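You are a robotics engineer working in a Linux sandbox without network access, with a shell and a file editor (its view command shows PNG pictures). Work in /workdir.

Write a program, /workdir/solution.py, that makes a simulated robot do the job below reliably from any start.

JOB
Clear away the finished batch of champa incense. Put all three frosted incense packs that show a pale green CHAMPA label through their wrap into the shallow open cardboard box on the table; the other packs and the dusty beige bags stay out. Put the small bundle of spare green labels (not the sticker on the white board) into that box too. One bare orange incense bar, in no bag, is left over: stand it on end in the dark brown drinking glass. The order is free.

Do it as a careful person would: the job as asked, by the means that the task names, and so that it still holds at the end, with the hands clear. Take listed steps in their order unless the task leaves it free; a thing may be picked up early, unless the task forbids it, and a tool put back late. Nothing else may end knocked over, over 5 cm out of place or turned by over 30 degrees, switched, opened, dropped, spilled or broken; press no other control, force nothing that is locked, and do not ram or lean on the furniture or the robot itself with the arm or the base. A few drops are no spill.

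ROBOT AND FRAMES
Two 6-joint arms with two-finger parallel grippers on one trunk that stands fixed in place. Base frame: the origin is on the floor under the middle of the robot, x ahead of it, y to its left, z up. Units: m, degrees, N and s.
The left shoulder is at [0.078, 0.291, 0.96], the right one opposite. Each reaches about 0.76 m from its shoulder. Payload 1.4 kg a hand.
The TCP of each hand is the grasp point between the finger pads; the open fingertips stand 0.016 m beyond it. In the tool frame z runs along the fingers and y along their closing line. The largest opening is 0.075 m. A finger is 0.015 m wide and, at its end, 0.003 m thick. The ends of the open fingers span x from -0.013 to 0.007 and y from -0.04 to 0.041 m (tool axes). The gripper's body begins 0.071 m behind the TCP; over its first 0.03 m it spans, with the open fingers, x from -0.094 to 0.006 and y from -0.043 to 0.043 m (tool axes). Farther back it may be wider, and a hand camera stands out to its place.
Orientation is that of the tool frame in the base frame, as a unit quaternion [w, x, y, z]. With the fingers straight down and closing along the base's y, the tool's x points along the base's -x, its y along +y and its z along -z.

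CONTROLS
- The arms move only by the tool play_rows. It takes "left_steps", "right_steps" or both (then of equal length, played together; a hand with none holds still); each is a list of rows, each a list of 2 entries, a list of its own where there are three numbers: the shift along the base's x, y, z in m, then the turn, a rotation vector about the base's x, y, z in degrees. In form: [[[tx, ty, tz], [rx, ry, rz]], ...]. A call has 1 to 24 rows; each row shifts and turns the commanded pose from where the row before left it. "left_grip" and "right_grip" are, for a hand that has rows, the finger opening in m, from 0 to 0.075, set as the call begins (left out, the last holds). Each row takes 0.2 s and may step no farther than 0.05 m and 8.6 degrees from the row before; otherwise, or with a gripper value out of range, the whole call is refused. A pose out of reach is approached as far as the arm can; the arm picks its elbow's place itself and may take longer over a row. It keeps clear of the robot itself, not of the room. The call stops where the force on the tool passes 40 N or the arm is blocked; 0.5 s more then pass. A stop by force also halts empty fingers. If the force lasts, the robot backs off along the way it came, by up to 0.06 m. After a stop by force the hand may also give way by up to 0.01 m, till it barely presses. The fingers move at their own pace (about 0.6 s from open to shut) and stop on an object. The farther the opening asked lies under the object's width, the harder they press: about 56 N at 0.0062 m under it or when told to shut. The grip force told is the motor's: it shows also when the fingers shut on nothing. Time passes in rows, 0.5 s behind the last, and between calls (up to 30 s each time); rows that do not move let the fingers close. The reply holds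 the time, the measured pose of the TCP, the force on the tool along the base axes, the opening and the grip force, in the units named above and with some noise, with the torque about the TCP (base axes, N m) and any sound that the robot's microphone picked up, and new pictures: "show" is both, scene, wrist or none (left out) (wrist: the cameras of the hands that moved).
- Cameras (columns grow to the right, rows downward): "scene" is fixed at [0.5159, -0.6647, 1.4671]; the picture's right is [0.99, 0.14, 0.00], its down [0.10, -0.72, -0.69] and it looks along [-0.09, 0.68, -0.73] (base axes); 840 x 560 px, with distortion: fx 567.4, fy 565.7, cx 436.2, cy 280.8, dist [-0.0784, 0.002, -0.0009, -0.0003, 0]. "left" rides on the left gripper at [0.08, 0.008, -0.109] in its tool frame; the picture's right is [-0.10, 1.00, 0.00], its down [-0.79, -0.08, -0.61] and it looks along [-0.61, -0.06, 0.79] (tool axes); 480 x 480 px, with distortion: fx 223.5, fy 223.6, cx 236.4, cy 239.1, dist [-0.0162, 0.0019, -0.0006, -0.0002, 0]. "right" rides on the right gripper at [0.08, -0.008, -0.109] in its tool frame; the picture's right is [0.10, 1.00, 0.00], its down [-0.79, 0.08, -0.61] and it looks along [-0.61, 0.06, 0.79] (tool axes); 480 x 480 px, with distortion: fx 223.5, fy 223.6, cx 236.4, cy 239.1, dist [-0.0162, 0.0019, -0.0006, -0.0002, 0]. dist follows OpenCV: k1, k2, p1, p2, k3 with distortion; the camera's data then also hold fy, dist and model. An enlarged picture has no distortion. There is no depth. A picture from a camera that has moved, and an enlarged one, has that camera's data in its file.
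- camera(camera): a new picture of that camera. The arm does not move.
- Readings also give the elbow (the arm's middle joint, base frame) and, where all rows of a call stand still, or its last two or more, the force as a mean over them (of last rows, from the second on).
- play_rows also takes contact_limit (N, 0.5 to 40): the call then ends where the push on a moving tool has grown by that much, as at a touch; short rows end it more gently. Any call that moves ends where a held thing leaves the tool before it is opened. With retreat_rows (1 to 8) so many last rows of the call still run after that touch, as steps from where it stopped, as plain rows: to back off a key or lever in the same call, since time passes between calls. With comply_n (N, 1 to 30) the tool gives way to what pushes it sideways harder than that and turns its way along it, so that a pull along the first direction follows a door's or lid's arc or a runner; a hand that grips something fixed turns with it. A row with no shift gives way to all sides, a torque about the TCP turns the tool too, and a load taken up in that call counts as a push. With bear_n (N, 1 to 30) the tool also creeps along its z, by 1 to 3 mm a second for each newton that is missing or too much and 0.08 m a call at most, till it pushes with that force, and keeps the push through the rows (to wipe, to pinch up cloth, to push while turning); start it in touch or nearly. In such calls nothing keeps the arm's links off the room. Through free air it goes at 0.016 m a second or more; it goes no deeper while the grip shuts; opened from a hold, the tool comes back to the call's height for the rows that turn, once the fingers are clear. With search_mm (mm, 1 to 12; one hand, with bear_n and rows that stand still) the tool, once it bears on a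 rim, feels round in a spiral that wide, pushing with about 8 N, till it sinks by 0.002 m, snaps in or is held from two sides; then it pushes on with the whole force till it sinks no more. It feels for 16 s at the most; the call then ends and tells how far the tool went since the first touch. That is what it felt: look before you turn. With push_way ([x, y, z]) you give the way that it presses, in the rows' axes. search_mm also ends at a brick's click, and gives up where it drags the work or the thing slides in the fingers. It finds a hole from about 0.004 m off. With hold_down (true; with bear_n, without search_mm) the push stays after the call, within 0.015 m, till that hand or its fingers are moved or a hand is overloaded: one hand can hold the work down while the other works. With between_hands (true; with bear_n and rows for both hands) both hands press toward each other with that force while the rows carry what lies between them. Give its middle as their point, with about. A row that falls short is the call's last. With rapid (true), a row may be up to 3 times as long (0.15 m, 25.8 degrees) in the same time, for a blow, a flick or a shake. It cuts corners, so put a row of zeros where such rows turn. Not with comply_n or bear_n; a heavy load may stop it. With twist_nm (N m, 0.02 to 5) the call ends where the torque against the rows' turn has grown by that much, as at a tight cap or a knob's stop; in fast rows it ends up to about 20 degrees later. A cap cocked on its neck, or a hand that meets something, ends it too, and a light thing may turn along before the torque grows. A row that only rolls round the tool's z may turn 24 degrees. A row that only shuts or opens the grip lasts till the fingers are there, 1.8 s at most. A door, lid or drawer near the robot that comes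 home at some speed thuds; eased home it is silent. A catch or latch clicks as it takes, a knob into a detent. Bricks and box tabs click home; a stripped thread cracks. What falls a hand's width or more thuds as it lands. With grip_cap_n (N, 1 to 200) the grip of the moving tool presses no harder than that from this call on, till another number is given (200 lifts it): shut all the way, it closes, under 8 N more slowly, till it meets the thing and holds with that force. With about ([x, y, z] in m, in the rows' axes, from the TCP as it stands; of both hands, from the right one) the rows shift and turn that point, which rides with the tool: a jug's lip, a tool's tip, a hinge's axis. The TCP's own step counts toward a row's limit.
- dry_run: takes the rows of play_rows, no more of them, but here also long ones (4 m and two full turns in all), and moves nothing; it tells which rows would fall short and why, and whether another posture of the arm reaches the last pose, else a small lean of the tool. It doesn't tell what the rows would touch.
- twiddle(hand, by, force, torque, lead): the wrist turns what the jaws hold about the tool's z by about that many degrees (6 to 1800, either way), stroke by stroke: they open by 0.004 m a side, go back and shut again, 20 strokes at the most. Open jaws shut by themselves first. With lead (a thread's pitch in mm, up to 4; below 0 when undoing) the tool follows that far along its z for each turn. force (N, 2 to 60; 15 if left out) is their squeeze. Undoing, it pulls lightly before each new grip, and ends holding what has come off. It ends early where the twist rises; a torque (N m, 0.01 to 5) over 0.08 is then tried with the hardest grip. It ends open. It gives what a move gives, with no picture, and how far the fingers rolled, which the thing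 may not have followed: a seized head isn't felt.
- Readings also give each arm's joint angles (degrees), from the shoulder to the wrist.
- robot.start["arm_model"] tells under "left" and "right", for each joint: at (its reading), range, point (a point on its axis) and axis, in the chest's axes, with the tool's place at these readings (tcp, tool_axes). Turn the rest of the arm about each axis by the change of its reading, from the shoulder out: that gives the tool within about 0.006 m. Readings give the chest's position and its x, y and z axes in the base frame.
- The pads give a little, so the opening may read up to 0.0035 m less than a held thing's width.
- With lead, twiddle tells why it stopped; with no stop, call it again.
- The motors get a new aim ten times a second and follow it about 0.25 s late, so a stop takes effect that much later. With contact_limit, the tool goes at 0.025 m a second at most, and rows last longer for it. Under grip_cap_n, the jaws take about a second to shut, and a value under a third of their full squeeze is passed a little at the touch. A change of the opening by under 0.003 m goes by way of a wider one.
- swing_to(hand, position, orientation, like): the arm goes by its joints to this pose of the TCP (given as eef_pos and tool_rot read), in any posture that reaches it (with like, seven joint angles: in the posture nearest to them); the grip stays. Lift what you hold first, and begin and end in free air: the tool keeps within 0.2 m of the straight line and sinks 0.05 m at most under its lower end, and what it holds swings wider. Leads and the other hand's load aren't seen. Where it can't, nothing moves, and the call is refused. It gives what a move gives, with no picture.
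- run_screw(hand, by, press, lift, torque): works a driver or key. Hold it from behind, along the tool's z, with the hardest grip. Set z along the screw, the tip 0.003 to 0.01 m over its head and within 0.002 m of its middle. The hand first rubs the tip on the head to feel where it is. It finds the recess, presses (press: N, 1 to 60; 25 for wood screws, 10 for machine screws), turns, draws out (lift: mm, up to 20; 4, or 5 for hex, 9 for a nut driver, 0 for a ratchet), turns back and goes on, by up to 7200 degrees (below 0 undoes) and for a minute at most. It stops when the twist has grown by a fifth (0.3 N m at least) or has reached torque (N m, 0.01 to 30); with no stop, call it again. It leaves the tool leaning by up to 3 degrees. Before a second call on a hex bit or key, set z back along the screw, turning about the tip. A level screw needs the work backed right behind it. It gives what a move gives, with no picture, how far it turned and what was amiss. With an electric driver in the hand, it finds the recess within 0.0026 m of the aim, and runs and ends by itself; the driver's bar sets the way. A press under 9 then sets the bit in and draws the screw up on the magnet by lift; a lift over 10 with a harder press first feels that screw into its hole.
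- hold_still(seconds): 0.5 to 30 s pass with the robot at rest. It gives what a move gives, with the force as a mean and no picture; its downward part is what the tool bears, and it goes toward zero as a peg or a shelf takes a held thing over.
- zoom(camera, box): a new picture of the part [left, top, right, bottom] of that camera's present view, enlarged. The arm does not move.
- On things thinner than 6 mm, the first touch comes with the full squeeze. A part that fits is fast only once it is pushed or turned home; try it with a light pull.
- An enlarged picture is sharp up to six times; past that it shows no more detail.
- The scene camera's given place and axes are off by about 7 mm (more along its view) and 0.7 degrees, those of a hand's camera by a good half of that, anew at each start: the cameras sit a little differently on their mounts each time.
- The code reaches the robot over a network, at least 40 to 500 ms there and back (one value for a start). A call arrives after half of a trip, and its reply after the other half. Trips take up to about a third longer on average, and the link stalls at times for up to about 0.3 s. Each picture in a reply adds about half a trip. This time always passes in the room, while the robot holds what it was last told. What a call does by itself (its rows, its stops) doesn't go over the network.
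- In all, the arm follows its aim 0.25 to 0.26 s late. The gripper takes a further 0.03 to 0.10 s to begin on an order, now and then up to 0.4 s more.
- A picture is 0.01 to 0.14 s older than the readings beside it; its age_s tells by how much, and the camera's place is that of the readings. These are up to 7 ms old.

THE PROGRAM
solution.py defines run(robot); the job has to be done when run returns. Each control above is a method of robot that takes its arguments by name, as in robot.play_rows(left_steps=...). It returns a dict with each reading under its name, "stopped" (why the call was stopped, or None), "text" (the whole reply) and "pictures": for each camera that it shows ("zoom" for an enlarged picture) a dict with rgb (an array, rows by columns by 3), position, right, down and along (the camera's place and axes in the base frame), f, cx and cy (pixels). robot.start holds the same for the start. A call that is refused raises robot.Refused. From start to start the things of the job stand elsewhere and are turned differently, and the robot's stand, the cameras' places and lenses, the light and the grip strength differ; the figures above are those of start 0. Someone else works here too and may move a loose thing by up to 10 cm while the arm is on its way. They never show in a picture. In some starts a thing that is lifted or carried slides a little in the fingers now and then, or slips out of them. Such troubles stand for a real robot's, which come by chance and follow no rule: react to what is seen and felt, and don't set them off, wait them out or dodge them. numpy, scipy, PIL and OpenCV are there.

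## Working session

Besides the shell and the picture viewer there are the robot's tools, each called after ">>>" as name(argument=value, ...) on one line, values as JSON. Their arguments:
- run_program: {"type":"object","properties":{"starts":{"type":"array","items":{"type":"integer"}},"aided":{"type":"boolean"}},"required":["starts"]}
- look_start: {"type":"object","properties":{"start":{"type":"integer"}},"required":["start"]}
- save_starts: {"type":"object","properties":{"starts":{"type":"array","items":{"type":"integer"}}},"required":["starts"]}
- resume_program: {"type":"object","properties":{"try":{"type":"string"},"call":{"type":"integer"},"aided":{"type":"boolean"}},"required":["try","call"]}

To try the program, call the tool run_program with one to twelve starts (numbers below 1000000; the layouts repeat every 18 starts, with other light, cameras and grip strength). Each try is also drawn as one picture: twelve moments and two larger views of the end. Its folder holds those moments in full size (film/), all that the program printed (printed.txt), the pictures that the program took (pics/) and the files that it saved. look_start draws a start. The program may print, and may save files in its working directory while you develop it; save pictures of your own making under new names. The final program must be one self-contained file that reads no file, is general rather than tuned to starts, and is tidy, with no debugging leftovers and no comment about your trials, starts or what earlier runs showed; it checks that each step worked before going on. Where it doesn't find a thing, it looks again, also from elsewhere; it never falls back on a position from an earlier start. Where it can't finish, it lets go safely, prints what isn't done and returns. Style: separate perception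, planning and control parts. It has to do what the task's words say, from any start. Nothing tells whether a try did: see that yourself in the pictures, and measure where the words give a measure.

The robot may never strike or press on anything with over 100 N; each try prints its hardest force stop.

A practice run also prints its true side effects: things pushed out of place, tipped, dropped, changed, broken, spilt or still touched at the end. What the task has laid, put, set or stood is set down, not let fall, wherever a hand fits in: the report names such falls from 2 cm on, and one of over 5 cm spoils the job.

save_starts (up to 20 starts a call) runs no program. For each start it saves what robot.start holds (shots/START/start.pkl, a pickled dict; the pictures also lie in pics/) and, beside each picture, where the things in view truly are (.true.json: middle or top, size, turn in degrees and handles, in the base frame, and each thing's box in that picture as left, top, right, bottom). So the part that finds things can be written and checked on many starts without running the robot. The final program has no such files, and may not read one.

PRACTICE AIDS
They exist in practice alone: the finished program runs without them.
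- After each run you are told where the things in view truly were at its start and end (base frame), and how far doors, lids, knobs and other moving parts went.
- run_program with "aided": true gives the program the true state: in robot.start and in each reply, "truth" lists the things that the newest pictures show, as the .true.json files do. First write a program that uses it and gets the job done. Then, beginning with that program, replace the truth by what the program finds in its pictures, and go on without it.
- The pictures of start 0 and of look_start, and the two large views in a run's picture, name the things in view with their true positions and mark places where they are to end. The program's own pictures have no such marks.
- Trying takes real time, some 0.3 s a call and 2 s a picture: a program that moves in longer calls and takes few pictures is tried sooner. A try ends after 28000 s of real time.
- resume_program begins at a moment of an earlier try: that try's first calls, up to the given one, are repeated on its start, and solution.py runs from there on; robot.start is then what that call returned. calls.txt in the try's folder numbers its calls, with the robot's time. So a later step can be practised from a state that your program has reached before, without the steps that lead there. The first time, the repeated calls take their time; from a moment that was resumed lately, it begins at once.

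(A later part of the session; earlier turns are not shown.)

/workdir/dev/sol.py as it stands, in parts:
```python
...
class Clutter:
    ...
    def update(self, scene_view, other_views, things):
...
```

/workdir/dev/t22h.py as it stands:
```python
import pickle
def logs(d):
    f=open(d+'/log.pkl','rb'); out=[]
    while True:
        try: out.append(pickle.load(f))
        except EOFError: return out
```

```bash
cd /workdir/dev; cat > t35.py <<'E'
"""per run: actions, slips, true pose after each slip"""
import sys,re,numpy as np
from t22h import logs
NAMES={(36,179):'P1',(34,186):'P2',(42,184):'P3'}
def truth(rep):
    T={}
    for t in rep.get('truth') or []:
        k={'incense bar':'bar','bundle of champa labels':'bundle'}.get(t['name'])
        if t['name']=='incense pack' and 'size' in t: k=NAMES.get((round(t['size'][0]*1000),round(t['size'][1]*1000)))
        if k: T[k]=(np.round(np.array(t['centre'])*1000).astype(int).tolist(),int((t.get('yaw',0)+180)%180-90),t.get('tilt'))
    return T
if __name__=='__main__':
  for run in sys.argv[1:]:
    L=logs('/workdir/runs/'+run); print('=====',run); n=0; known={}; since=0; verbose=0
    for line in open(f'/workdir/runs/{run}/trace.txt'):
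        line=line.rstrip(); m=re.match(r'   #(\d+)',line)
        if m: n=int(m[1]); continue
        if line.startswith('survey'):
            ch={}
            for q in range(since,n+1):
                for k,v in truth(L[q][2]).items(): ch[k]=v
            d={k:v for k,v in ch.items() if k in known and known[k]!=v}; known.update(ch); since=n
            if d and verbose>0: print('      true',d)
            verbose-=1
        elif 'INJECT' in line: print('  ',n,line[5:])
        elif '!!!!' in line: print('  ',n,line[5:]); verbose=2
        elif line.startswith('find_fallen') or line.startswith('lookout'): print('  ',n,line)
        elif '====' in line: print(n,re.sub(r'\s+',' ',line.split('====')[1])[:150])
        elif line.startswith('Trace'): print(line)
E
python t35.py 013_start80 013_start81 013_start82 013_start83 013_start84 013_start85
```

```text
===== 013_start80
3  put bar [414. 57.] 31 s0.88 left pitch -3 at [473. 92. 766.] open 46 to [622. 11. 907.] cost 2.0
   16 INJECT call 1 row 5 of 17
   18 !!!! it has slipped from the fingers
   20 find_fallen scene bar [504.  -5.] 41 s0.80
      true {'bar': ([510, 5, 755], 41, 0)}
20  shift bar [504. -5.] 41 s0.80 F left pitch 9 at [477. -25. 766.] open 30 to [392. 84. 766.] cost 4.6
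   25 !!!! the fingers have not got down beside it
      true {'bar': ([511, 5, 755], 41, 0)}
27  shift bar [504. -5.] 41 s0.80 F right pitch 27 at [499. -9. 766.] open 30 to [427. 20. 766.] cost 4.7
      true {'bar': ([432, 27, 755], -34, 0)}
40  put bar [428. 21.] -36 s0.87 right pitch -9 at [372. 62. 767.] open 46 to [621. 11. 908.] cost 1.8
   49 INJECT call 1 row 6 of 22
   51 !!!! it has slipped from the fingers
   53 find_fallen scene bar [502.  29.] 93 s0.85
      true {'bar': ([506, 35, 756], -86, 0)}
53  shift bar [502. 29.] 93 s0.85 F left pitch 15 at [500. 63. 766.] open 46 to [381. 57. 766.] cost 3.5
      true {'bar': ([415, 40, 755], -28, 0)}
66  put bar [412. 35.] -29 s0.87 right pitch -21 at [349. 70. 767.] open 46 to [625. 3. 910.] cost 2.1
88  push pack [484. 192.] -7 s0.84 left pitch 25 at [595. 178. 766.] open 8 to [434. 198. 766.] cost 2.3
98  shift pack [358. 206.] -7 s0.91 left pitch 3 at [356. 206. 766.] open 69 to [410. 28. 766.] cost 1.4
116  put pack [417. 18.] -17 s0.93 right pitch 9 at [425. 15. 766.] open 53 to [ 410. -203. 770.] cost 0.7
133  put pack [477. 154.] -6 s0.95 left pitch 27 at [447. 157. 766.] open 72 to [ 382. -127. 770.] cost 1.0
147  put pack [472. 233.] -7 s0.83 left pitch 33 at [454. 236. 766.] open 75 to [ 391. -146. 784.] cost 1.9
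162  put bundle [689. 186.] -11 s0.93 left pitch 42 at [682. 185. 765.] open 49 to [ 368. -130. 797.] cost 5.9
===== 013_start81
3  put pack [344. 74.] 5 s0.93 right pitch 3 at [342. 74. 766.] open 72 to [ 461. -298. 770.] cost 0.2
21  shift bar [424. 19.] 0 s0.86 left pitch 3 at [421. 19. 766.] open 46 to [356. 22. 766.] cost 3.0
33  put bar [356. 22.] 43 s0.87 left pitch -9 at [305. -25. 767.] open 46 to [598. -58. 908.] cost 1.8
   42 INJECT call 1 row 15 of 21
   44 !!!! it has slipped from the fingers
   46 find_fallen scene bar [643.  76.] 65 s0.60 z761 tilt -6
      true {'bar': ([641, 76, 767], 8, 94)}
46  push pack [429. 191.] -5 s0.76 left pitch 10 at [535. 181. 766.] open 8 to [421. 192. 766.] cost 2.6
      true {'P3': ([323, 203, 757], -6, 0)}
54  shift pack [440. 150.] -6 s0.90 left pitch 3 at [437. 150. 766.] open 69 to [325. 64. 766.] cost 1.4
70  put pack [308. 60.] 84 s0.92 right pitch -3 at [308. 58. 766.] open 72 to [ 461. -237. 770.] cost 0.2
   83 INJECT call 2 row 1 of 2
   85 !!!! it has slipped from the fingers
   87 find_fallen scene pack [ 462. -245.] -1 s0.44 z754 tilt 0
      true {'P2': ([458, -231, 762], 1, 0)}
87  put pack [ 462. -245.] -1 s0.44 z754 tilt 0 F right pitch 15 at [ 433. -244. 770.] open 50 to [ 420. -236. 770.] cost 4.2
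      true {'P1': ([458, -289, 761], 0, 0), 'P2': ([445, -228, 762], 1, 0)}
99  shift pack [331. 202.] -5 s0.72 left pitch -3 at [329. 202. 766.] open 75 to [368. 94. 766.] cost 2.7
111  put pack [362. 89.] -71 s0.77 right pitch 15 at [364. 85. 766.] open 75 to [ 458. -267. 784.] cost 1.5
   118 !!!! it is not where it was seen
      true {'P3': ([306, 143, 757], -71, 0)}
120  put pack [309. 139.] -71 s0.77 right pitch 15 at [310. 135. 766.] open 75 to [ 458. -267. 784.] cost 1.6
      true {'P3': ([455, -261, 776], 0, 4)}
137  shift bundle [590. 148.] -75 s0.86 left pitch 39 at [583. 145. 765.] open 73 to [297. -84. 765.] cost 3.6
149  put bundle [293. -91.] 7 s0.85 right pitch -0 at [294. -93. 766.] open 75 to [ 463. -314. 784.] cost 1.1
   163 lookout [450. 100.] left [416. 109. 960.]
165  shift bar [630. 65.] 62 s0.77 left pitch 45 at [654. 117. 763.] open 30 to [401. -25. 763.] cost 11.6
181  put bar [374. -16.] -48 s0.78 right pitch -9 at [328. 36. 767.] open 46 to [598. -58. 908.] cost 1.8
===== 013_start82
3  put bar [297. 72.] 27 s0.86 left pitch -9 at [359. 104. 767.] open 46 to [554. -52. 908.] cost 1.8
   15 INJECT call 1 row 16 of 18
   17 !!!! it has slipped from the fingers
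   19 find_fallen scene bar [421.  41.] 146 s0.39
      true {'bar': ([563, -40, 838], 68, 103)}
19  push pack [384. 201.] -6 s0.76 left pitch -0 at [491. 189. 766.] open 8 to [358. 204. 766.] cost 2.2
      true {'P2': ([281, 213, 758], -6, 0)}
27  put pack [378. 163.] -6 s0.87 left pitch 9 at [375. 163. 766.] open 72 to [323. -95. 770.] cost 0.2
42  shift pack [372. 243.] -7 s0.67 left pitch 3 at [382. 242. 766.] open 65 to [315. 78. 766.] cost 1.6
58  put pack [309. 81.] 16 s0.73 right pitch 3 at [307. 80. 766.] open 75 to [ 336. -155. 770.] cost 0.2
   68 !!!! it has slipped from the fingers
   70 find_fallen scene pack [314.  73.] 26 s0.69
      true {'P3': ([312, 76, 757], 25, 0)}
70  put pack [314. 73.] 26 s0.69 F right pitch 9 at [311. 72. 766.] open 75 to [ 335. -156. 770.] cost 1.0
      true {'P3': ([335, -156, 761], 9, 0)}
82  put pack [266. 216.] -5 s0.79 left pitch -15 at [255. 217. 767.] open 69 to [ 340. -105. 785.] cost 1.8
   89 INJECT call 1 row 11 of 22
   91 !!!! it has slipped from the fingers
   93 find_fallen scene pack [306. 100.] 47 s0.50
      true {'P2': ([372, 81, 802], 11, 82)}
93  put pack [306. 100.] 47 s0.50 F right pitch 15 at [326. 122. 766.] open 69 to [ 361. -119. 784.] cost 2.3
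   95 !!!! it is not where it was seen
   97 find_fallen scene pack [376.  97.] 71 s0.40
      true {'P2': ([388, 91, 767], 70, 89)}
97  put pack [376. 97.] 71 s0.40 F right pitch 9 at [371. 83. 766.] open 69 to [ 317. -128. 784.] cost 1.4
      true {'P2': ([327, -125, 771], -37, 90), 'P3': ([335, -156, 761], 10, 0)}
113  put bundle [598. 198.] -19 s0.91 left pitch 24 at [600. 199. 766.] open 71 to [266. -93. 784.] cost 3.2
===== 013_start83
3  put bar [379. 71.] -37 s0.88 right pitch -3 at [325. 112. 766.] open 46 to [605. -16. 907.] cost 1.9
   16 INJECT call 1 row 20 of 22
   18 !!!! it has slipped from the fingers
   20 find_fallen scene None
      true {'bar': ([611, -16, 839], 0, 90)}
20  push pack [433. 210.] -5 s0.77 left pitch 10 at [538. 200. 766.] open 8 to [385. 215. 766.] cost 2.1
      true {'P2': ([301, 215, 758], -5, 0), 'P3': ([419, 243, 757], -6, 0)}
28  put pack [427. 171.] -5 s0.92 left pitch 15 at [411. 173. 766.] open 72 to [ 333. -127. 770.] cost 0.7
44  shift pack [298. 224.] -4 s0.79 left pitch -3 at [297. 224. 766.] open 69 to [367. 60. 766.] cost 1.4
   55 INJECT call 1 row 1 of 6
   57 !!!! it has slipped from the fingers
   59 find_fallen scene pack [326. 185.] 174 s0.63
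      true {'P2': ([331, 181, 758], -7, 0), 'P3': ([419, 246, 757], -7, 0)}
59  shift pack [326. 185.] 174 s0.63 F left pitch 3 at [323. 185. 766.] open 69 to [314. 91. 766.] cost 1.4
      true {'P2': ([313, 90, 758], -80, 0)}
71  put pack [308. 92.] -80 s0.85 right pitch 3 at [308. 89. 766.] open 69 to [ 351. -192. 770.] cost 0.2
88  put pack [419. 259.] -6 s0.72 left pitch 21 at [402. 261. 766.] open 56 to [ 346. -129. 784.] cost 1.9
100  put bundle [652. 199.] 86 s0.88 left pitch 30 at [645. 200. 766.] open 64 to [ 362. -141. 798.] cost 5.9
===== 013_start84
3  put bar [394. 22.] -24 s0.88 right pitch -15 at [330. 51. 767.] open 46 to [659. -56. 909.] cost 1.9
21  push pack [482. 148.] -5 s0.79 left pitch 25 at [593. 137. 766.] open 8 to [452. 151. 766.] cost 2.2
30  shift pack [478. 112.] -5 s0.87 left pitch 3 at [475. 112. 766.] open 72 to [406. 33. 766.] cost 1.4
46  put pack [405. 30.] 1 s0.94 right pitch 9 at [401. 30. 766.] open 72 to [ 441. -138. 770.] cost 0.2
62  shift pack [363. 160.] -5 s0.92 left pitch 9 at [359. 160. 766.] open 69 to [406. 33. 766.] cost 1.5
75  put pack [412. 30.] 1 s0.94 right pitch 9 at [408. 30. 766.] open 69 to [ 443. -201. 770.] cost 0.2
92  shift pack [470. 188.] -5 s0.74 left pitch 3 at [468. 189. 766.] open 75 to [406. 33. 766.] cost 2.3
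104  put pack [414. 31.] 1 s0.84 right pitch 9 at [411. 30. 766.] open 75 to [ 442. -170. 784.] cost 1.1
   116 INJECT call 1 row 4 of 7
   118 !!!! it has slipped from the fingers
   120 find_fallen scene None
   120 find_fallen scene pack [ 502. -106.] 16 s0.34 z797 tilt 18
      true {'P3': ([447, -128, 774], 5, 0)}
120  put pack [ 502. -106.] 16 s0.34 z797 tilt 18 F right pitch 33 at [ 471. -114. 804.] open 59 to [ 403. -171. 784.] cost 3.6
   130 !!!! the fingers have not closed on it
132  put pack [ 502. -106.] 16 s0.34 z797 tilt 18 F right pitch 33 at [ 471. -114. 804.] open 59 to [ 403. -172. 784.] cost 4.6
   138 !!!! the fingers have not closed on it
140  put pack [ 502. -106.] 16 s0.34 z797 tilt 18 F right pitch 27 at [ 494. -108. 812.] open 53 to [ 429. -173. 784.] cost 5.4
   146 !!!! the fingers have not closed on it
148  put pack [ 502. -106.] 16 s0.34 z797 tilt 18 F right pitch 15 at [ 465. -116. 802.] open 59 to [ 396. -172. 784.] cost 6.1
   154 !!!! the fingers have not closed on it
156  put pack [ 502. -106.] 16 s0.34 z797 tilt 18 F right pitch 45 at [ 503. -106. 814.] open 53 to [ 465. -172. 784.] cost 6.8
   162 !!!! the fingers have not closed on it
===== 013_start85
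3  push pack [439. 150.] -6 s0.80 left pitch 15 at [543. 138. 766.] open 8 to [410. 153. 766.] cost 2.1
15  put pack [316. 164.] -6 s0.84 right pitch -9 at [316. 164. 767.] open 69 to [ 446. -127. 771.] cost 0.7
   27 INJECT call 1 row 8 of 13
   29 !!!! it has slipped from the fingers
   31 find_fallen scene pack [406. -68.] 117 s0.67 z791 tilt 24
      true {'P1': ([428, 111, 757], -4, 0), 'P2': ([403, -67, 799], -68, 25), 'P3': ([422, 195, 757], -8, 0)}
31  put pack [406. -68.] 117 s0.67 z791 tilt 24 F right pitch 27 at [410. -76. 805.] open 69 to [ 385. -133. 770.] cost 0.3
   35 !!!! it is not where it was seen
   37 find_fallen scene pack [398. -80.] 114 s0.42 z788 tilt 22
      true {'P2': ([398, -78, 796], -67, 23)}
37  put pack [398. -80.] 114 s0.42 z788 tilt 22 F right pitch -19 at [400. -84. 804.] open 69 to [ 385. -133. 770.] cost 0.3
      true {'P2': ([380, -133, 762], -87, 0)}
53  put pack [432. 109.] -4 s0.94 left pitch 27 at [402. 111. 766.] open 72 to [445. -83. 770.] cost 1.0
   62 INJECT call 2 row 1 of 2
   64 !!!! it has slipped from the fingers
   66 find_fallen scene pack [ 443. -113.] 95 s0.57 z754 tilt 0
      true {'P1': ([440, -112, 761], -85, 0)}
66  put pack [ 443. -113.] 95 s0.57 z754 tilt 0 F right pitch -15 at [ 443. -114. 771.] open 62 to [ 447. -114. 771.] cost 1.4
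      true {'P1': ([446, -104, 761], -88, 0), 'P2': ([389, -130, 762], -87, 0)}
78  put pack [428. 193.] -7 s0.72 left pitch 21 at [411. 195. 766.] open 75 to [394. -97. 784.] cost 2.0
91  put bar [372. 30.] 0 s0.89 right pitch -9 at [303. 32. 766.] open 30 to [586. -97. 908.] cost 5.4
108  put bundle [555. 44.] 19 s0.74 left pitch 42 at [553. 51. 765.] open 73 to [ 403. -126. 797.] cost 2.4
```

```bash
cd /workdir; ls; ls runs | tail -30; wc -l src/*; cd dev; python t35.py 013_start86 013_start89 013_start90
```

```text
dev
pics
runs
shots
solution.py
src
start0
010_start61
010_start62
010_start63
010_start64
010_start65
011_start58
012_start66
012_start67
012_start68
012_start69
012_start70
012_start71
012_start72
012_start73
012_start74
012_start76
012_start77
012_start79
013_start80
013_start81
013_start82
013_start83
013_start84
013_start85
013_start86
013_start87
013_start88
013_start89
013_start90
013_start91
    20 src/00_head.py
   143 src/10_geometry.py
   287 src/20_views.py
   569 src/30_things.py
   239 src/35_survey.py
   419 src/40_planning.py
   107 src/50_control.py
   286 src/60_job.py
  2070 total
===== 013_start86
3  put bar [366. 105.] -2 s0.87 left pitch -3 at [435. 103. 766.] open 46 to [602. -9. 907.] cost 2.2
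   15 INJECT call 1 row 7 of 14
   17 !!!! it has slipped from the fingers
   19 find_fallen scene bar [616.  38.] 22 s0.85
      true {'bar': ([619, 41, 761], 24, 145), 'bundle': ([519, 39, 755], -7, 0)}
19  push pack [435. 200.] -6 s0.74 left pitch 10 at [540. 188. 766.] open 8 to [387. 205. 766.] cost 2.1
      true {'P2': ([296, 217, 758], -7, 0), 'P3': ([421, 242, 757], -6, 0)}
28  put pack [429. 164.] -6 s0.77 left pitch 27 at [399. 167. 766.] open 72 to [409. -94. 770.] cost 1.0
44  shift pack [296. 216.] -5 s0.80 left pitch -3 at [295. 216. 766.] open 69 to [347. 66. 766.] cost 1.5
59  put pack [352. 66.] 15 s0.83 right pitch 3 at [349. 65. 766.] open 59 to [ 470. -141. 770.] cost 0.3
73  shift bundle [517. 39.] -8 s0.88 left pitch -21 at [518. 41. 767.] open 70 to [312. 78. 767.] cost 3.2
88  put bundle [302. 67.] -56 s0.84 right pitch -0 at [303. 65. 766.] open 66 to [408. -77. 784.] cost 1.1
   104 lookout [450. 100.] left [415. 100. 960.]
107  put pack [422. 246.] -8 s0.76 left pitch 33 at [404. 249. 766.] open 75 to [ 439. -106. 795.] cost 2.2
   118 INJECT call 1 row 1 of 13
   120 !!!! it has slipped from the fingers
   122 find_fallen scene pack [422. 245.] 173 s0.59
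      true {'P3': ([447, 216, 757], -21, 0)}
122  put pack [422. 245.] 173 s0.59 F left pitch 27 at [393. 249. 766.] open 75 to [425. -99. 795.] cost 2.9
      true {'P1': ([406, -125, 761], 87, 0), 'bundle': ([411, -76, 775], -61, 7), 'P3': ([464, -162, 780], -60, 7)}
   135 lookout [450. 100.] left [415. 100. 960.]
   137 lookout [ 420. -200.] right [ 385. -200.  960.]
   141 lookout [620. -50.] right [505. -50. 960.]
   145 lookout [550. 250.] left [477. 250. 960.]
   149 lookout [300.   0.] left [265.   0. 960.]
   153 lookout [ 550. -350.] right [ 477. -350.  960.]
===== 013_start89
3  put bar [367. 8.] -20 s0.89 right pitch -3 at [432. -15. 766.] open 46 to [ 609. -124. 907.] cost 1.9
   14 INJECT call 1 row 11 of 15
   16 !!!! it has slipped from the fingers
   18 find_fallen scene bar [685. -94.] 177 s0.66 z758 tilt -6
      true {'bar': ([704, -93, 765], -6, 19)}
18  push pack [425. 146.] -6 s0.76 left pitch 10 at [531. 134. 766.] open 8 to [378. 151. 766.] cost 2.2
      true {'P2': ([295, 168, 758], -7, 0)}
26  put pack [290. 161.] -6 s0.90 right pitch -9 at [302. 159. 767.] open 69 to [ 373. -279. 771.] cost 0.8
44  put pack [421. 108.] -5 s0.84 right pitch 21 at [392. 111. 766.] open 72 to [ 352. -214. 770.] cost 1.2
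   57 INJECT call 2 row 1 of 2
   59 !!!! it has slipped from the fingers
   61 find_fallen scene pack [ 379. -217.] 171 s0.50 z754 tilt 0
      true {'P1': ([380, -217, 761], -9, 0)}
61  put pack [ 379. -217.] 171 s0.50 z754 tilt 0 F right pitch -9 at [ 378. -216. 771.] open 56 to [ 394. -220. 771.] cost 0.8
   67 !!!! it has slipped from the fingers
   69 find_fallen scene pack [ 371. -237.] 168 s0.57 z754 tilt 0 F
      true {'P1': ([378, -228, 761], -12, 0)}
69  put pack [ 371. -237.] 168 s0.57 z754 tilt 0 F right pitch 9 at [ 391. -241. 770.] open 72 to [ 429. -226. 770.] cost 6.6
   77 !!!! the fingers have not closed on it
   79 find_fallen scene pack [ 374. -254.] 168 s0.33 z754 tilt 0 F
      true {'P1': ([376, -243, 761], -11, 0), 'P2': ([392, -288, 762], -12, 0)}
79  shift pack [416. 188.] -7 s0.70 left pitch 3 at [413. 188. 766.] open 65 to [348. 22. 766.] cost 2.5
   94 find_fallen scene pack [ 375. -254.] 168 s0.33 z754 tilt 0 F
      true {'P3': ([356, 25, 757], 43, 0)}
94  put pack [351. 26.] 44 s0.83 right pitch 15 at [366. 39. 766.] open 75 to [ 428. -225. 770.] cost 1.3
   112 find_fallen scene None
112  put bundle [555. 61.] -23 s0.51 left pitch 36 at [548. 64. 765.] open 66 to [ 337. -204. 783.] cost 1.7
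   129 find_fallen scene None
   129 lookout [450. 100.] left [415. 100. 960.]
   134 find_fallen scene None
   134 find_fallen left pack [677.  49.] 9 s0.36 z764 tilt 0 F
134  put pack [677. 49.] 9 s0.36 z764 tilt 0 F left pitch 45 at [645. 45. 778.] open 62 to [ 347. -237. 793.] cost 3.9
   145 !!!! the fingers have not closed on it
   147 find_fallen scene None
   147 lookout [450. 100.] left [415. 100. 960.]
   151 find_fallen scene None
   151 find_fallen left None
   151 lookout [ 420. -200.] right [ 385. -200.  960.]
   158 find_fallen scene None
   158 find_fallen right pack [ 435. -249.] 166 s0.48 z792 tilt 26 F
158  put pack [ 435. -249.] 166 s0.48 z792 tilt 26 F right pitch -5 at [ 437. -249. 809.] open 72 to [ 381. -280. 784.] cost 2.3
   168 !!!! the fingers have not closed on it
   170 find_fallen scene None
===== 013_start90
3  put pack [356. 89.] -5 s0.86 right pitch 9 at [353. 89. 766.] open 72 to [ 439. -226. 770.] cost 0.2
22  shift bar [467. 24.] -1 s0.75 left pitch 3 at [435. 24. 766.] open 46 to [389. 38. 766.] cost 3.0
   31 INJECT call 2 row 1 of 2
   33 !!!! it has slipped from the fingers
   35 find_fallen scene bar [414.  26.] 142 s0.72
      true {'bar': ([418, 23, 755], -37, 0)}
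35  put bar [414. 26.] 142 s0.72 F right pitch -9 at [359. 68. 767.] open 46 to [611. -40. 908.] cost 1.8
      true {'bar': ([635, -39, 839], 2, 90)}
50  push pack [470. 201.] -6 s0.71 left pitch 20 at [574. 189. 766.] open 8 to [460. 202. 766.] cost 2.6
63  shift pack [481. 161.] -6 s0.77 left pitch 3 at [479. 161. 766.] open 69 to [389. 70. 766.] cost 1.4
79  put pack [384. 75.] 37 s0.90 right pitch 9 at [381. 73. 766.] open 72 to [ 382. -207. 770.] cost 0.2
   91 INJECT call 1 row 5 of 9
   93 !!!! it has slipped from the fingers
   95 find_fallen scene pack [ 394. -136.] 72 s0.66 z792 tilt 26
      true {'P2': ([399, -142, 800], 71, 26)}
95  put pack [ 394. -136.] 72 s0.66 z792 tilt 26 F right pitch 11 at [ 392. -143. 808.] open 62 to [ 379. -216. 771.] cost 1.0
      true {'P1': ([442, -229, 761], 70, 0), 'P2': ([385, -218, 762], 72, 0)}
107  shift pack [379. 218.] -4 s0.70 left pitch 3 at [376. 218. 766.] open 66 to [354. 76. 766.] cost 2.8
   109 !!!! it is not where it was seen
111  shift pack [379. 218.] -4 s0.70 left pitch -21 at [380. 218. 767.] open 66 to [352. 133. 767.] cost 3.5
      true {'P3': ([362, 134, 757], 79, 0)}
125  put pack [354. 134.] 80 s0.69 right pitch 15 at [353. 130. 766.] open 75 to [ 422. -222. 784.] cost 1.6
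143  put bundle [679. 148.] -75 s0.89 left pitch 45 at [665. 144. 764.] open 58 to [ 396. -204. 796.] cost 5.8
```

```bash
cd /workdir/src; cat 00_head.py 10_geometry.py 20_views.py
```

```text
"""Clear away a batch of champa incense.

The three CHAMPA packs and the bundle of spare labels go into the cardboard box, and the bare
bar is stood on end in the glass.  The file has five parts: geometry, perception, planning,
control and the job itself.  Lengths are in metres and angles in radians unless a name says
otherwise; all poses are in the robot's base frame.
"""
import contextlib
import copy
import itertools
from dataclasses import dataclass, field, replace

import cv2
import numpy as np
from scipy import ndimage
from scipy.optimize import least_squares
from scipy.spatial.transform import Rotation

cv2.setNumThreads(1)

# ======================================================================================
# Geometry: the robot's build and the sizes of the things
# ======================================================================================

DEG = np.pi / 180
UP = np.array([0.0, 0.0, 1.0])
HANDS = ("left", "right")
CAMERAS = ("scene",) + HANDS
SIDE = {"left": 1, "right": -1}

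TABLE_Z = 0.75
STAND_EDGE, STAND_SIDE, STAND_TOP = 0.15, 0.44, 0.85     # the beam that the arms stand on
WORK_AREA = (0.14, 0.86, -0.50, 0.44)        # x0, x1, y0, y1: what the arms can get at

MAX_OPENING = 0.075
LEAST_GRIP = 0.007                           # fingers that read less hold nothing
FINGER_TIP = 0.016                           # how far the fingertips stand beyond the TCP
# A finger's cross-sections in the tool frame: z, x from, x to, thickness.
FINGER_SECTIONS = np.array([(0.016, -0.006, 0.004, 0.002), (0.0, -0.013, 0.006, 0.006),
                            (-0.02, -0.032, 0.007, 0.012), (-0.04, -0.06, 0.007, 0.019),
                            (-0.055, -0.094, 0.007, 0.024), (-0.075, -0.094, 0.007, 0.024)])
HAND_CAMERA = np.array([0.088, 0.0, -0.119])
SHOULDER = np.array([0.06, 0.3, 0.96])       # the left arm's first axis; the right is opposite
SHOULDER_OFFSET = 0.02
UPPER_ARM = 0.264
FOREARM = (0.245, 0.06)
WRIST_LINK = 0.074
WRIST_IN_TOOL = np.array([-0.044, 0.0, -0.1662])


def unit(angle):
    """The level unit vector(s) at this heading."""
    return np.stack([np.cos(angle), np.sin(angle)], -1)


def at_height(places, z):
    places = np.asarray(places, float)[..., :2]
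    return np.concatenate([places, np.broadcast_to(z, places.shape[:-1])[..., None]], -1)


def wrap(angle, period=2 * np.pi):
    return (angle + period / 2) % period - period / 2


def turn(vector):
    """Rotation matrix of a rotation vector."""
    return Rotation.from_rotvec(vector).as_matrix()


def turn_between(first, second):
    """The rotation vector, in base axes, that takes one orientation to another."""
    return Rotation.from_matrix(second @ first.T).as_rotvec()


def tool_axes(heading, pitch=0.0, roll=0.0):
    """A tool that points down with its camera behind it, leaning ahead and then to the left."""
    angles = np.stack(np.broadcast_arrays(heading, -np.asarray(pitch, float), roll), -1)
    matrices = Rotation.from_euler("ZYX", angles.reshape(-1, 3)).as_matrix()
    return (matrices * [-1, 1, -1]).reshape(angles.shape[:-1] + (3, 3))


def read_pose(reply, hand):
    w, x, y, z = reply[hand + "_tool_rot"]
    return np.array(reply[hand + "_eef_pos"], float), Rotation.from_quat([x, y, z, w]).as_matrix()


def between(first, second, count):
    return np.linspace(np.asarray(first, float), np.asarray(second, float), count)


def dot(first, second):
    return (first * second).sum(-1)


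def arm_joints(hand, position, axes):
    """The six joint angles for the tool pose(s), elbow up; NaN where out of reach."""
    side, x, z = SIDE[hand], axes[..., 0], axes[..., 2]
    wrist = position + axes @ WRIST_IN_TOOL - SHOULDER * [1, side, 1]
    swing = np.arctan2(wrist[..., 1], wrist[..., 0])
    out, across = at_height(unit(swing), 0), at_height(unit(swing + np.pi / 2), 0)
    slope = np.arctan2(z[..., 2], dot(z, out))
    far = dot(wrist, out) - WRIST_LINK * np.cos(slope) - SHOULDER_OFFSET
    high = wrist[..., 2] - WRIST_LINK * np.sin(slope)
    span = np.hypot(far, high)
    with np.errstate(invalid="ignore"):
        upper = np.arctan2(high, far) + np.arccos(
            (UPPER_ARM ** 2 + span ** 2 - np.hypot(*FOREARM) ** 2) / (2 * UPPER_ARM * span))
    fore = (np.arctan2(high - UPPER_ARM * np.sin(upper), far - UPPER_ARM * np.cos(upper))
            - np.arctan2(*FOREARM[::-1]))
    under = np.sin(slope)[..., None] * out - np.cos(slope)[..., None] * UP
    roll = np.arctan2(dot(np.cross(under, x), z), dot(under, x))
    yaw = np.arcsin(np.clip(dot(z, across), -1, 1))
    return np.stack([-side * swing, np.pi / 2 - upper, upper - fore, wrap(fore - slope),
                     np.pi / 2 + side * yaw, -side * roll], -1)


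def arm_pose(hand, joints):
    """The tool's position and axes at the joint angles."""
    side = SIDE[hand]
    swing, lift, bend, pitch, yaw, roll = np.moveaxis(np.asarray(joints)[..., None], -2, 0)
    out, across = (at_height(unit(a - side * swing[..., 0]), 0) for a in (0, np.pi / 2))

    def sloping(angle):
        return np.cos(angle) * out + np.sin(angle) * UP

    fore = np.pi / 2 - lift - bend
    link, under = sloping(fore - pitch), sloping(fore - pitch - np.pi / 2)
    wrist = (SHOULDER * [1, side, 1] + SHOULDER_OFFSET * out + UPPER_ARM * sloping(np.pi / 2 - lift)
             + FOREARM[0] * sloping(fore) + FOREARM[1] * sloping(fore + np.pi / 2) + WRIST_LINK * link)
    z = np.sin(yaw) * link - side * np.cos(yaw) * across
    sideways = np.sin(yaw) * across + side * np.cos(yaw) * link
    x = np.cos(roll) * under - side * np.sin(roll) * sideways
    y = np.cos(roll) * sideways + side * np.sin(roll) * under
    axes = np.stack([x, y, z], -1)
    return wrist - axes @ WRIST_IN_TOOL, axes


def finger_rings(opening, side):
    """The corners of one finger's cross-sections in the tool frame."""
    inner = side * opening / 2
    return np.array([[(a, inner, z), (b, inner, z), (b, inner + side * t, z), (a, inner + side * t, z)]
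                     for z, a, b, t in FINGER_SECTIONS])


def arm_spheres(reply, hand):
    """Spheres (x, y, z, radius) that enclose an arm and its hand as they now stand."""
    position, axes = read_pose(reply, hand)
    shoulder = SHOULDER * [1, SIDE[hand], 1]
    elbow = np.array(reply[hand + "_elbow"])
    reach = reply[hand + "_grip_width"] / 2
    in_tool = [(-0.044, 0, -0.24, 0.07), (-0.044, 0, -0.166, 0.1), (-0.044, 0, -0.1, 0.078),
               (0.03, 0, -0.122, 0.026), (0.06, 0, -0.122, 0.026), (*HAND_CAMERA, 0.032)]
    for side in (-1, 1):
        in_tool += [(-0.002, side * (reach + 0.003), 0.004, 0.016),
                    (-0.013, side * (reach + 0.006), -0.02, 0.026),
                    (-0.016, side * (reach + 0.011), -0.052, 0.032),
                    (-0.066, side * (reach + 0.011), -0.062, 0.036)]
    spheres = np.array(in_tool)
    spheres[:, :3] = position + spheres[:, :3] @ axes.T
    links = np.vstack([between(shoulder, elbow, 6), between(elbow, spheres[0, :3], 7)])
    return np.vstack([spheres, np.c_[links, np.full(len(links), 0.075)]])


# ======================================================================================
# Perception: pictures, their resampling onto level planes, and the cameras' true places
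# ======================================================================================

class Grid:
    """A raster over a level rectangle; rows run along its heading, columns to the left of it."""

    def __init__(self, centre, size, step, heading=0.0):
        self.step, self.heading = step, heading
        self.shape = tuple(int(round(s / step)) | 1 for s in size)
        self.centre = np.array(centre[:2], float)
        self.axes = np.array([unit(heading), unit(heading + np.pi / 2)])
        self.middle = (np.array(self.shape) - 1) / 2

    @classmethod
    def over(cls, area, step):
        x0, x1, y0, y1 = area
        return cls(((x0 + x1) / 2, (y0 + y1) / 2), (x1 - x0, y1 - y0), step)

    def place(self, cells):
        return self.centre + (np.asarray(cells) - self.middle) * self.step @ self.axes

    def cell(self, places):
        return (np.asarray(places)[..., :2] - self.centre) @ self.axes.T / self.step + self.middle

    def places(self):
        return self.place(np.moveaxis(np.indices(self.shape), 0, -1))


class View:
    """One picture, the pose that it was taken from, and which of its pixels the robot hides.

    `error` tells how far the camera truly lies from where it is read.  For the scene camera it is
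    a rotation vector and a shift; for a hand's camera it is an offset of each joint of its arm.
    """

    def __init__(self, picture, camera, error, reply):
        self.camera, self.error = camera, error
        self.focal = np.array([picture["f"], picture.get("fy", picture["f"])], float)
        self.middle = np.array([picture["cx"], picture["cy"]], float)
        self.distortion = list(picture.get("dist", [0, 0, 0, 0, 0]))
        self.read_origin = np.array(picture["position"], float)
        self.read_axes = np.array([picture["right"], picture["down"], picture["along"]], float).T
        if camera in HANDS:
            self.tool = read_pose(reply, camera)
            self.joints = arm_joints(camera, *self.tool)
        rgb = np.asarray(picture["rgb"], np.uint8)
        self.pixels = np.dstack([rgb, np.full(rgb.shape[:2], 255, np.uint8)])
        self._hide_robot(reply)

    def pose(self, error=None):
        """The camera's true origin and axes."""
        error = self.error if error is None else error
        if self.camera not in HANDS:
            return self.read_origin + error[3:], turn(error[:3]) @ self.read_axes
        position, axes = arm_pose(self.camera, self.joints + error)
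        rotation = axes @ self.tool[1].T
        return position + rotation @ (self.read_origin - self.tool[0]), rotation @ self.read_axes

    def project(self, points, error=None):
        origin, axes = self.pose(error)
        local = (np.asarray(points) - origin) @ axes
        depth = np.maximum(local[..., 2], 1e-4)
        x, y = local[..., 0] / depth, local[..., 1] / depth
        k1, k2, p1, p2, _ = self.distortion
        r2 = np.minimum(x * x + y * y, 3.0)
        gain = 1 + k1 * r2 + k2 * r2 * r2
        x, y = (x * gain + 2 * p1 * np.clip(x * y, -3, 3) + p2 * (r2 + 2 * np.minimum(x * x, 3)),
                y * gain + 2 * p2 * np.clip(x * y, -3, 3) + p1 * (r2 + 2 * np.minimum(y * y, 3)))
        return np.clip(np.stack([x, y], -1) * self.focal + self.middle, -9999, 9999)

    def sample(self, points, blur=0.0):
        """Colours at an array of points (two leading axes), and whether each is truly seen."""
        pixels = cv2.GaussianBlur(self.pixels, (0, 0), blur) if blur > 0.4 else self.pixels
        taken = cv2.remap(pixels, self.project(points).astype(np.float32), None, cv2.INTER_LINEAR)
        return taken[..., :3].astype(np.float32), taken[..., 3] > 240

    def ortho(self, grid, z):
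        """The picture as it would look from straight above if all lay at height z."""
        return self.sample(at_height(grid.places(), z), 0.4 * grid.step / self.pixel_size(grid.centre))

    def painted(self, values):
        """The same view with a grey picture of values from 0 to 1 in place of its own."""
        other = copy.copy(self)
        other.pixels = np.dstack([np.clip(255 * values, 0, 255).astype(np.uint8)] * 3 + [self.pixels[..., 3]])
        return other

    def pixel_size(self, place):
        origin, axes = self.pose()
        return max((at_height(place, TABLE_Z) - origin) @ axes[:, 2], 0.15) / self.focal[0]

    def hide(self, points, margin=2, error=None):
        """Mark the outline of these points as hidden."""
        self.pixels[self.covered(points, margin, error), 3] = 0

    def covered(self, points, margin, error=None):
        """The pixels within the outline of these points."""
        mask = np.zeros(self.pixels.shape[:2], np.uint8)
        hull = cv2.convexHull(self.project(np.reshape(points, (-1, 3)), error).astype(np.int32))
        cv2.fillConvexPoly(mask, hull, 1)
        return cv2.polylines(mask, [hull], True, 1, 2 * margin) > 0

    def _hide_robot(self, reply):
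        origin, axes = self.pose()
        circle = unit(np.arange(12) * np.pi / 6)
        for hand in HANDS:
            if hand == self.camera:
                position, tool = self.tool
                for side in (-1, 1):
                    rings = position + finger_rings(reply[hand + "_grip_width"], side) @ tool.T
                    for k in range(len(rings) - 1):
                        self.hide(rings[k:k + 2], int(0.045 * self.focal[0]), np.zeros(6))
                plate = np.array(list(itertools.product((-0.094, 0.01), (-0.06, 0.06), (-0.07, -0.1))))
                self.hide(position + plate @ tool.T, 8, np.zeros(6))
                continue
            for *centre, radius in arm_spheres(reply, hand):
                ray = centre - origin
                if ray @ axes[:, 2] > 1.2 * radius:
                    across = np.linalg.svd(ray[None])[2][1:]
                    self.hide(centre + 1.05 * radius * circle @ across)


def blur_seen(values, seen, sigma):
    """A Gaussian mean over the seen cells alone."""
    weight = cv2.GaussianBlur(seen.astype(np.float32), (0, 0), sigma) + 1e-4
    if values.ndim == 3:
        seen, weight = seen[..., None], weight[..., None]
    return cv2.GaussianBlur((values * seen).astype(np.float32), (0, 0), sigma) / weight


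def log_colour(rgb):
    return np.log(np.asarray(rgb, np.float32) + 6)


def texture(view, grid, z, bare):
    """Fine pattern of brightness and of red against green; if `bare`, of the dark table alone."""
    rgb, seen = view.ortho(grid, z)
    logs = log_colour(rgb)
    planes = np.dstack([logs.mean(2), 3 * (logs[..., 0] - logs[..., 1])])
    if bare and seen.any():
        light = planes[..., 0]
        steep = np.hypot(*np.gradient(light)) / grid.step > 60
        things = (light > np.percentile(light[seen], 25) + 0.7) | steep
        seen &= ~ndimage.binary_dilation(things & seen, iterations=2)
    fine = blur_seen(planes, seen, 0.002 / grid.step) - blur_seen(planes, seen, 0.010 / grid.step)
    contrast = np.sqrt(blur_seen(fine * fine, seen, 0.008 / grid.step) + 0.03 ** 2)
    return (fine / contrast * seen[..., None]).astype(np.float32), seen


class Registration:
    """Finds the cameras' true poses by matching hand pictures of the table with scene pictures."""

    THINGS_Z = TABLE_Z + 0.009
    SCENE_SPREAD = np.array([0.6 * DEG] * 3 + [0.007] * 3)
    ARM_SPREAD = np.array([1.2, 2.5, 2.5, 3.5, 2.0, 3.5]) * DEG
    POSTURE_SPREAD = np.array([0.3, 0.35, 0.4, 0.8, 0.6, 0.5]) * DEG
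    TOOL_SPREAD = 0.009
    # From coarse to fine: the raster's step, a patch's size, how far it is sought, a match's doubt.
    LEVELS = ((0.004, 0.09, 0.1, 0.008), (0.003, 0.07, 0.03, 0.004),
              (0.002, 0.05, 0.012, 0.002), (0.002, 0.05, 0.008, 0.0012))

    def __init__(self):
        self.errors = {camera: np.zeros(6) for camera in CAMERAS}
        self.matches = {}                    # hand view -> (scene view, both views' rays, which are bare)

    def calibrate(self, scene, views):
        """Find the errors of all three cameras from a scene picture and hand pictures."""
        for *level, slack in self.LEVELS:
            for view in views:
                self._match_all(scene, view, *level)
            self._solve_all(scene, views, slack)

    def locate(self, scene, view):
        """Find the error of one hand picture against the scene camera; a sure one improves its arm's."""
        usual, spread = self.errors[view.camera], 3 * self.POSTURE_SPREAD
        for *level, slack in self.LEVELS[1:2] + self.LEVELS[1:]:
            self._match_all(scene, view, *level)

            def residuals(scaled):
                return np.r_[scaled, self._strain(view, scene.error, usual + scaled * spread, slack)]

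            view.error = usual + spread * least_squares(residuals, (view.error - usual) / spread, max_nfev=30).x
        support = self._support(view)
        if support < 10:
            view.error = usual
        elif support >= 25:
            self.errors[view.camera] = (usual + view.error) / 2
        return support

    def _match_all(self, scene, view, step, patch, reach):
        kinds = (False, True) if reach < 0.02 else (False,)
        found = [self._match(scene, view, step, patch, reach, bare) for bare in kinds]
        self.matches[view] = (scene, *(np.concatenate(part) for part in zip(*found)))

    def _match(self, scene, view, step, patch, reach, bare):
        grid, z = Grid(view.tool[0], (0.9, 1.0), step), TABLE_Z if bare else self.THINGS_Z
        (fixed, fixed_seen), (moving, moving_seen) = (texture(v, grid, z, bare) for v in (scene, view))
        half, search = int(patch / step / 2), int(reach / step)
        origin = view.pose()[0]
        found = []
        for i, j in itertools.product(*(range(half + search, n - half - search, half) for n in grid.shape)):
            box = np.s_[i - half:i + half + 1, j - half:j + half + 1]
            oblique = np.linalg.norm(grid.place((i, j)) - origin[:2]) / (origin[2] - TABLE_Z)
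            if oblique > 1.9 or min(moving_seen[box].mean(), fixed_seen[box].mean()) < 0.55:
                continue
            around = fixed[i - half - search:i + half + search + 1, j - half - search:j + half + search + 1]
            scores = cv2.matchTemplate(around, moving[box], cv2.TM_CCOEFF_NORMED)
            peak = np.unravel_index(scores.argmax(), scores.shape)
            if scores[peak] > 0.4 and all(0 < p < 2 * search for p in peak):
                found.append((i, j, *(refine_peak(scores, peak) - search)))
        found = np.array(found).reshape(-1, 4)
        if search * step > 0.05 and len(found):
            found = found[self._consensus(found, 0.012 / step)]
        places = grid.place(found[:, :2] + found[:, 2:]), grid.place(found[:, :2])
        rays = [(at_height(p, z) - v.pose()[0]) @ v.pose()[1] for p, v in zip(places, (scene, view))]
        return (*rays, np.full(len(found), bare))

    @staticmethod
    def _consensus(found, tolerance):
        """The matches that agree with the best-supported smooth field of shifts."""
        random = np.random.default_rng(0)
        basis = np.c_[found[:, :2] - found[:, :2].mean(0), np.ones(len(found))]
        best = np.zeros(len(found), bool)
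        for _ in range(600):
            some = random.integers(len(found), size=3)
            model = np.linalg.lstsq(basis[some], found[some, 2:], rcond=None)[0]
            agree = np.linalg.norm(basis @ model - found[:, 2:], axis=1) < tolerance
            if np.abs(model[:2]).max() < 0.3 and agree.sum() > best.sum():
                best = agree
        return best

    def _misses(self, view, scene_error, hand_error, slack):
        """How far the matched rays miss each other, allowing for the unknown height of things."""
        scene, *rays, bare = self.matches[view]
        z, doubt = np.where(bare, TABLE_Z, self.THINGS_Z)[:, None], np.where(bare, 0.0, 0.02)
        hits, leans = [], []
        for camera, error, ray in zip((scene, view), (scene_error, hand_error), rays):
            origin, axes = camera.pose(error)
            ray = ray @ axes.T
            leans.append(ray[:, :2] / np.minimum(ray[:, 2:], -1e-3))
            hits.append(origin[:2] + leans[-1] * (z - origin[2]))
        miss, parallax = hits[0] - hits[1], leans[0] - leans[1]
        length = np.linalg.norm(parallax, axis=1) + 1e-6
        along = parallax / length[:, None]
        return np.c_[(miss * along).sum(1) / np.hypot(slack, doubt * length),
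                     (miss[:, 0] * along[:, 1] - miss[:, 1] * along[:, 0]) / slack]

    def _strain(self, view, scene_error, hand_error, slack):
        """The misses, with the large ones of false matches toned down."""
        miss = self._misses(view, scene_error, hand_error, slack)
        size = np.linalg.norm(miss, axis=1, keepdims=True) + 1e-9
        return (0.5 * miss / size * np.sqrt(4 * np.log1p(size ** 2 / 4))).ravel()

    def _solve_all(self, scene, views, slack):
        spread = np.array([self.SCENE_SPREAD] + [self.ARM_SPREAD] * 2 + [self.POSTURE_SPREAD] * len(views))
        arms = [CAMERAS.index(view.camera) for view in views]

        def residuals(scaled):
            errors = scaled.reshape(-1, 6) * spread
            parts = [scaled]
            for view, error in zip(views, errors[arms] + errors[3:]):
                parts.append((arm_pose(view.camera, view.joints + error)[0] - view.tool[0]) / self.TOOL_SPREAD)
                parts.append(self._strain(view, errors[0], error, slack))
            return np.concatenate(parts)

        start = np.array([self.errors[c] for c in CAMERAS] + [v.error - self.errors[v.camera] for v in views])
        errors = least_squares(residuals, (start / spread).ravel(), max_nfev=30).x.reshape(-1, 6) * spread
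        self.errors.update(zip(CAMERAS, errors))
        for view, error in zip([scene, *views], [errors[0], *(errors[arms] + errors[3:])]):
            view.error = error

    def _support(self, view):
        """How many of a hand picture's matches fit the solution."""
        misses = self._misses(view, self.errors["scene"], view.error, 0.0015)
        return int((np.linalg.norm(misses, axis=1) < 1.5).sum())


def refine_peak(scores, peak):
    """The place of a maximum between the cells, from a parabola along each axis."""
    place = np.array(peak, float)
    for axis, step in enumerate(np.eye(scores.ndim, dtype=int)):
        if 0 < peak[axis] < scores.shape[axis] - 1:
            before, here, after = (scores[tuple(peak + k * step)] for k in (-1, 0, 1))
            place[axis] += (before - after) / (2 * min(before - 2 * here + after, -1e-9))
    return place
```

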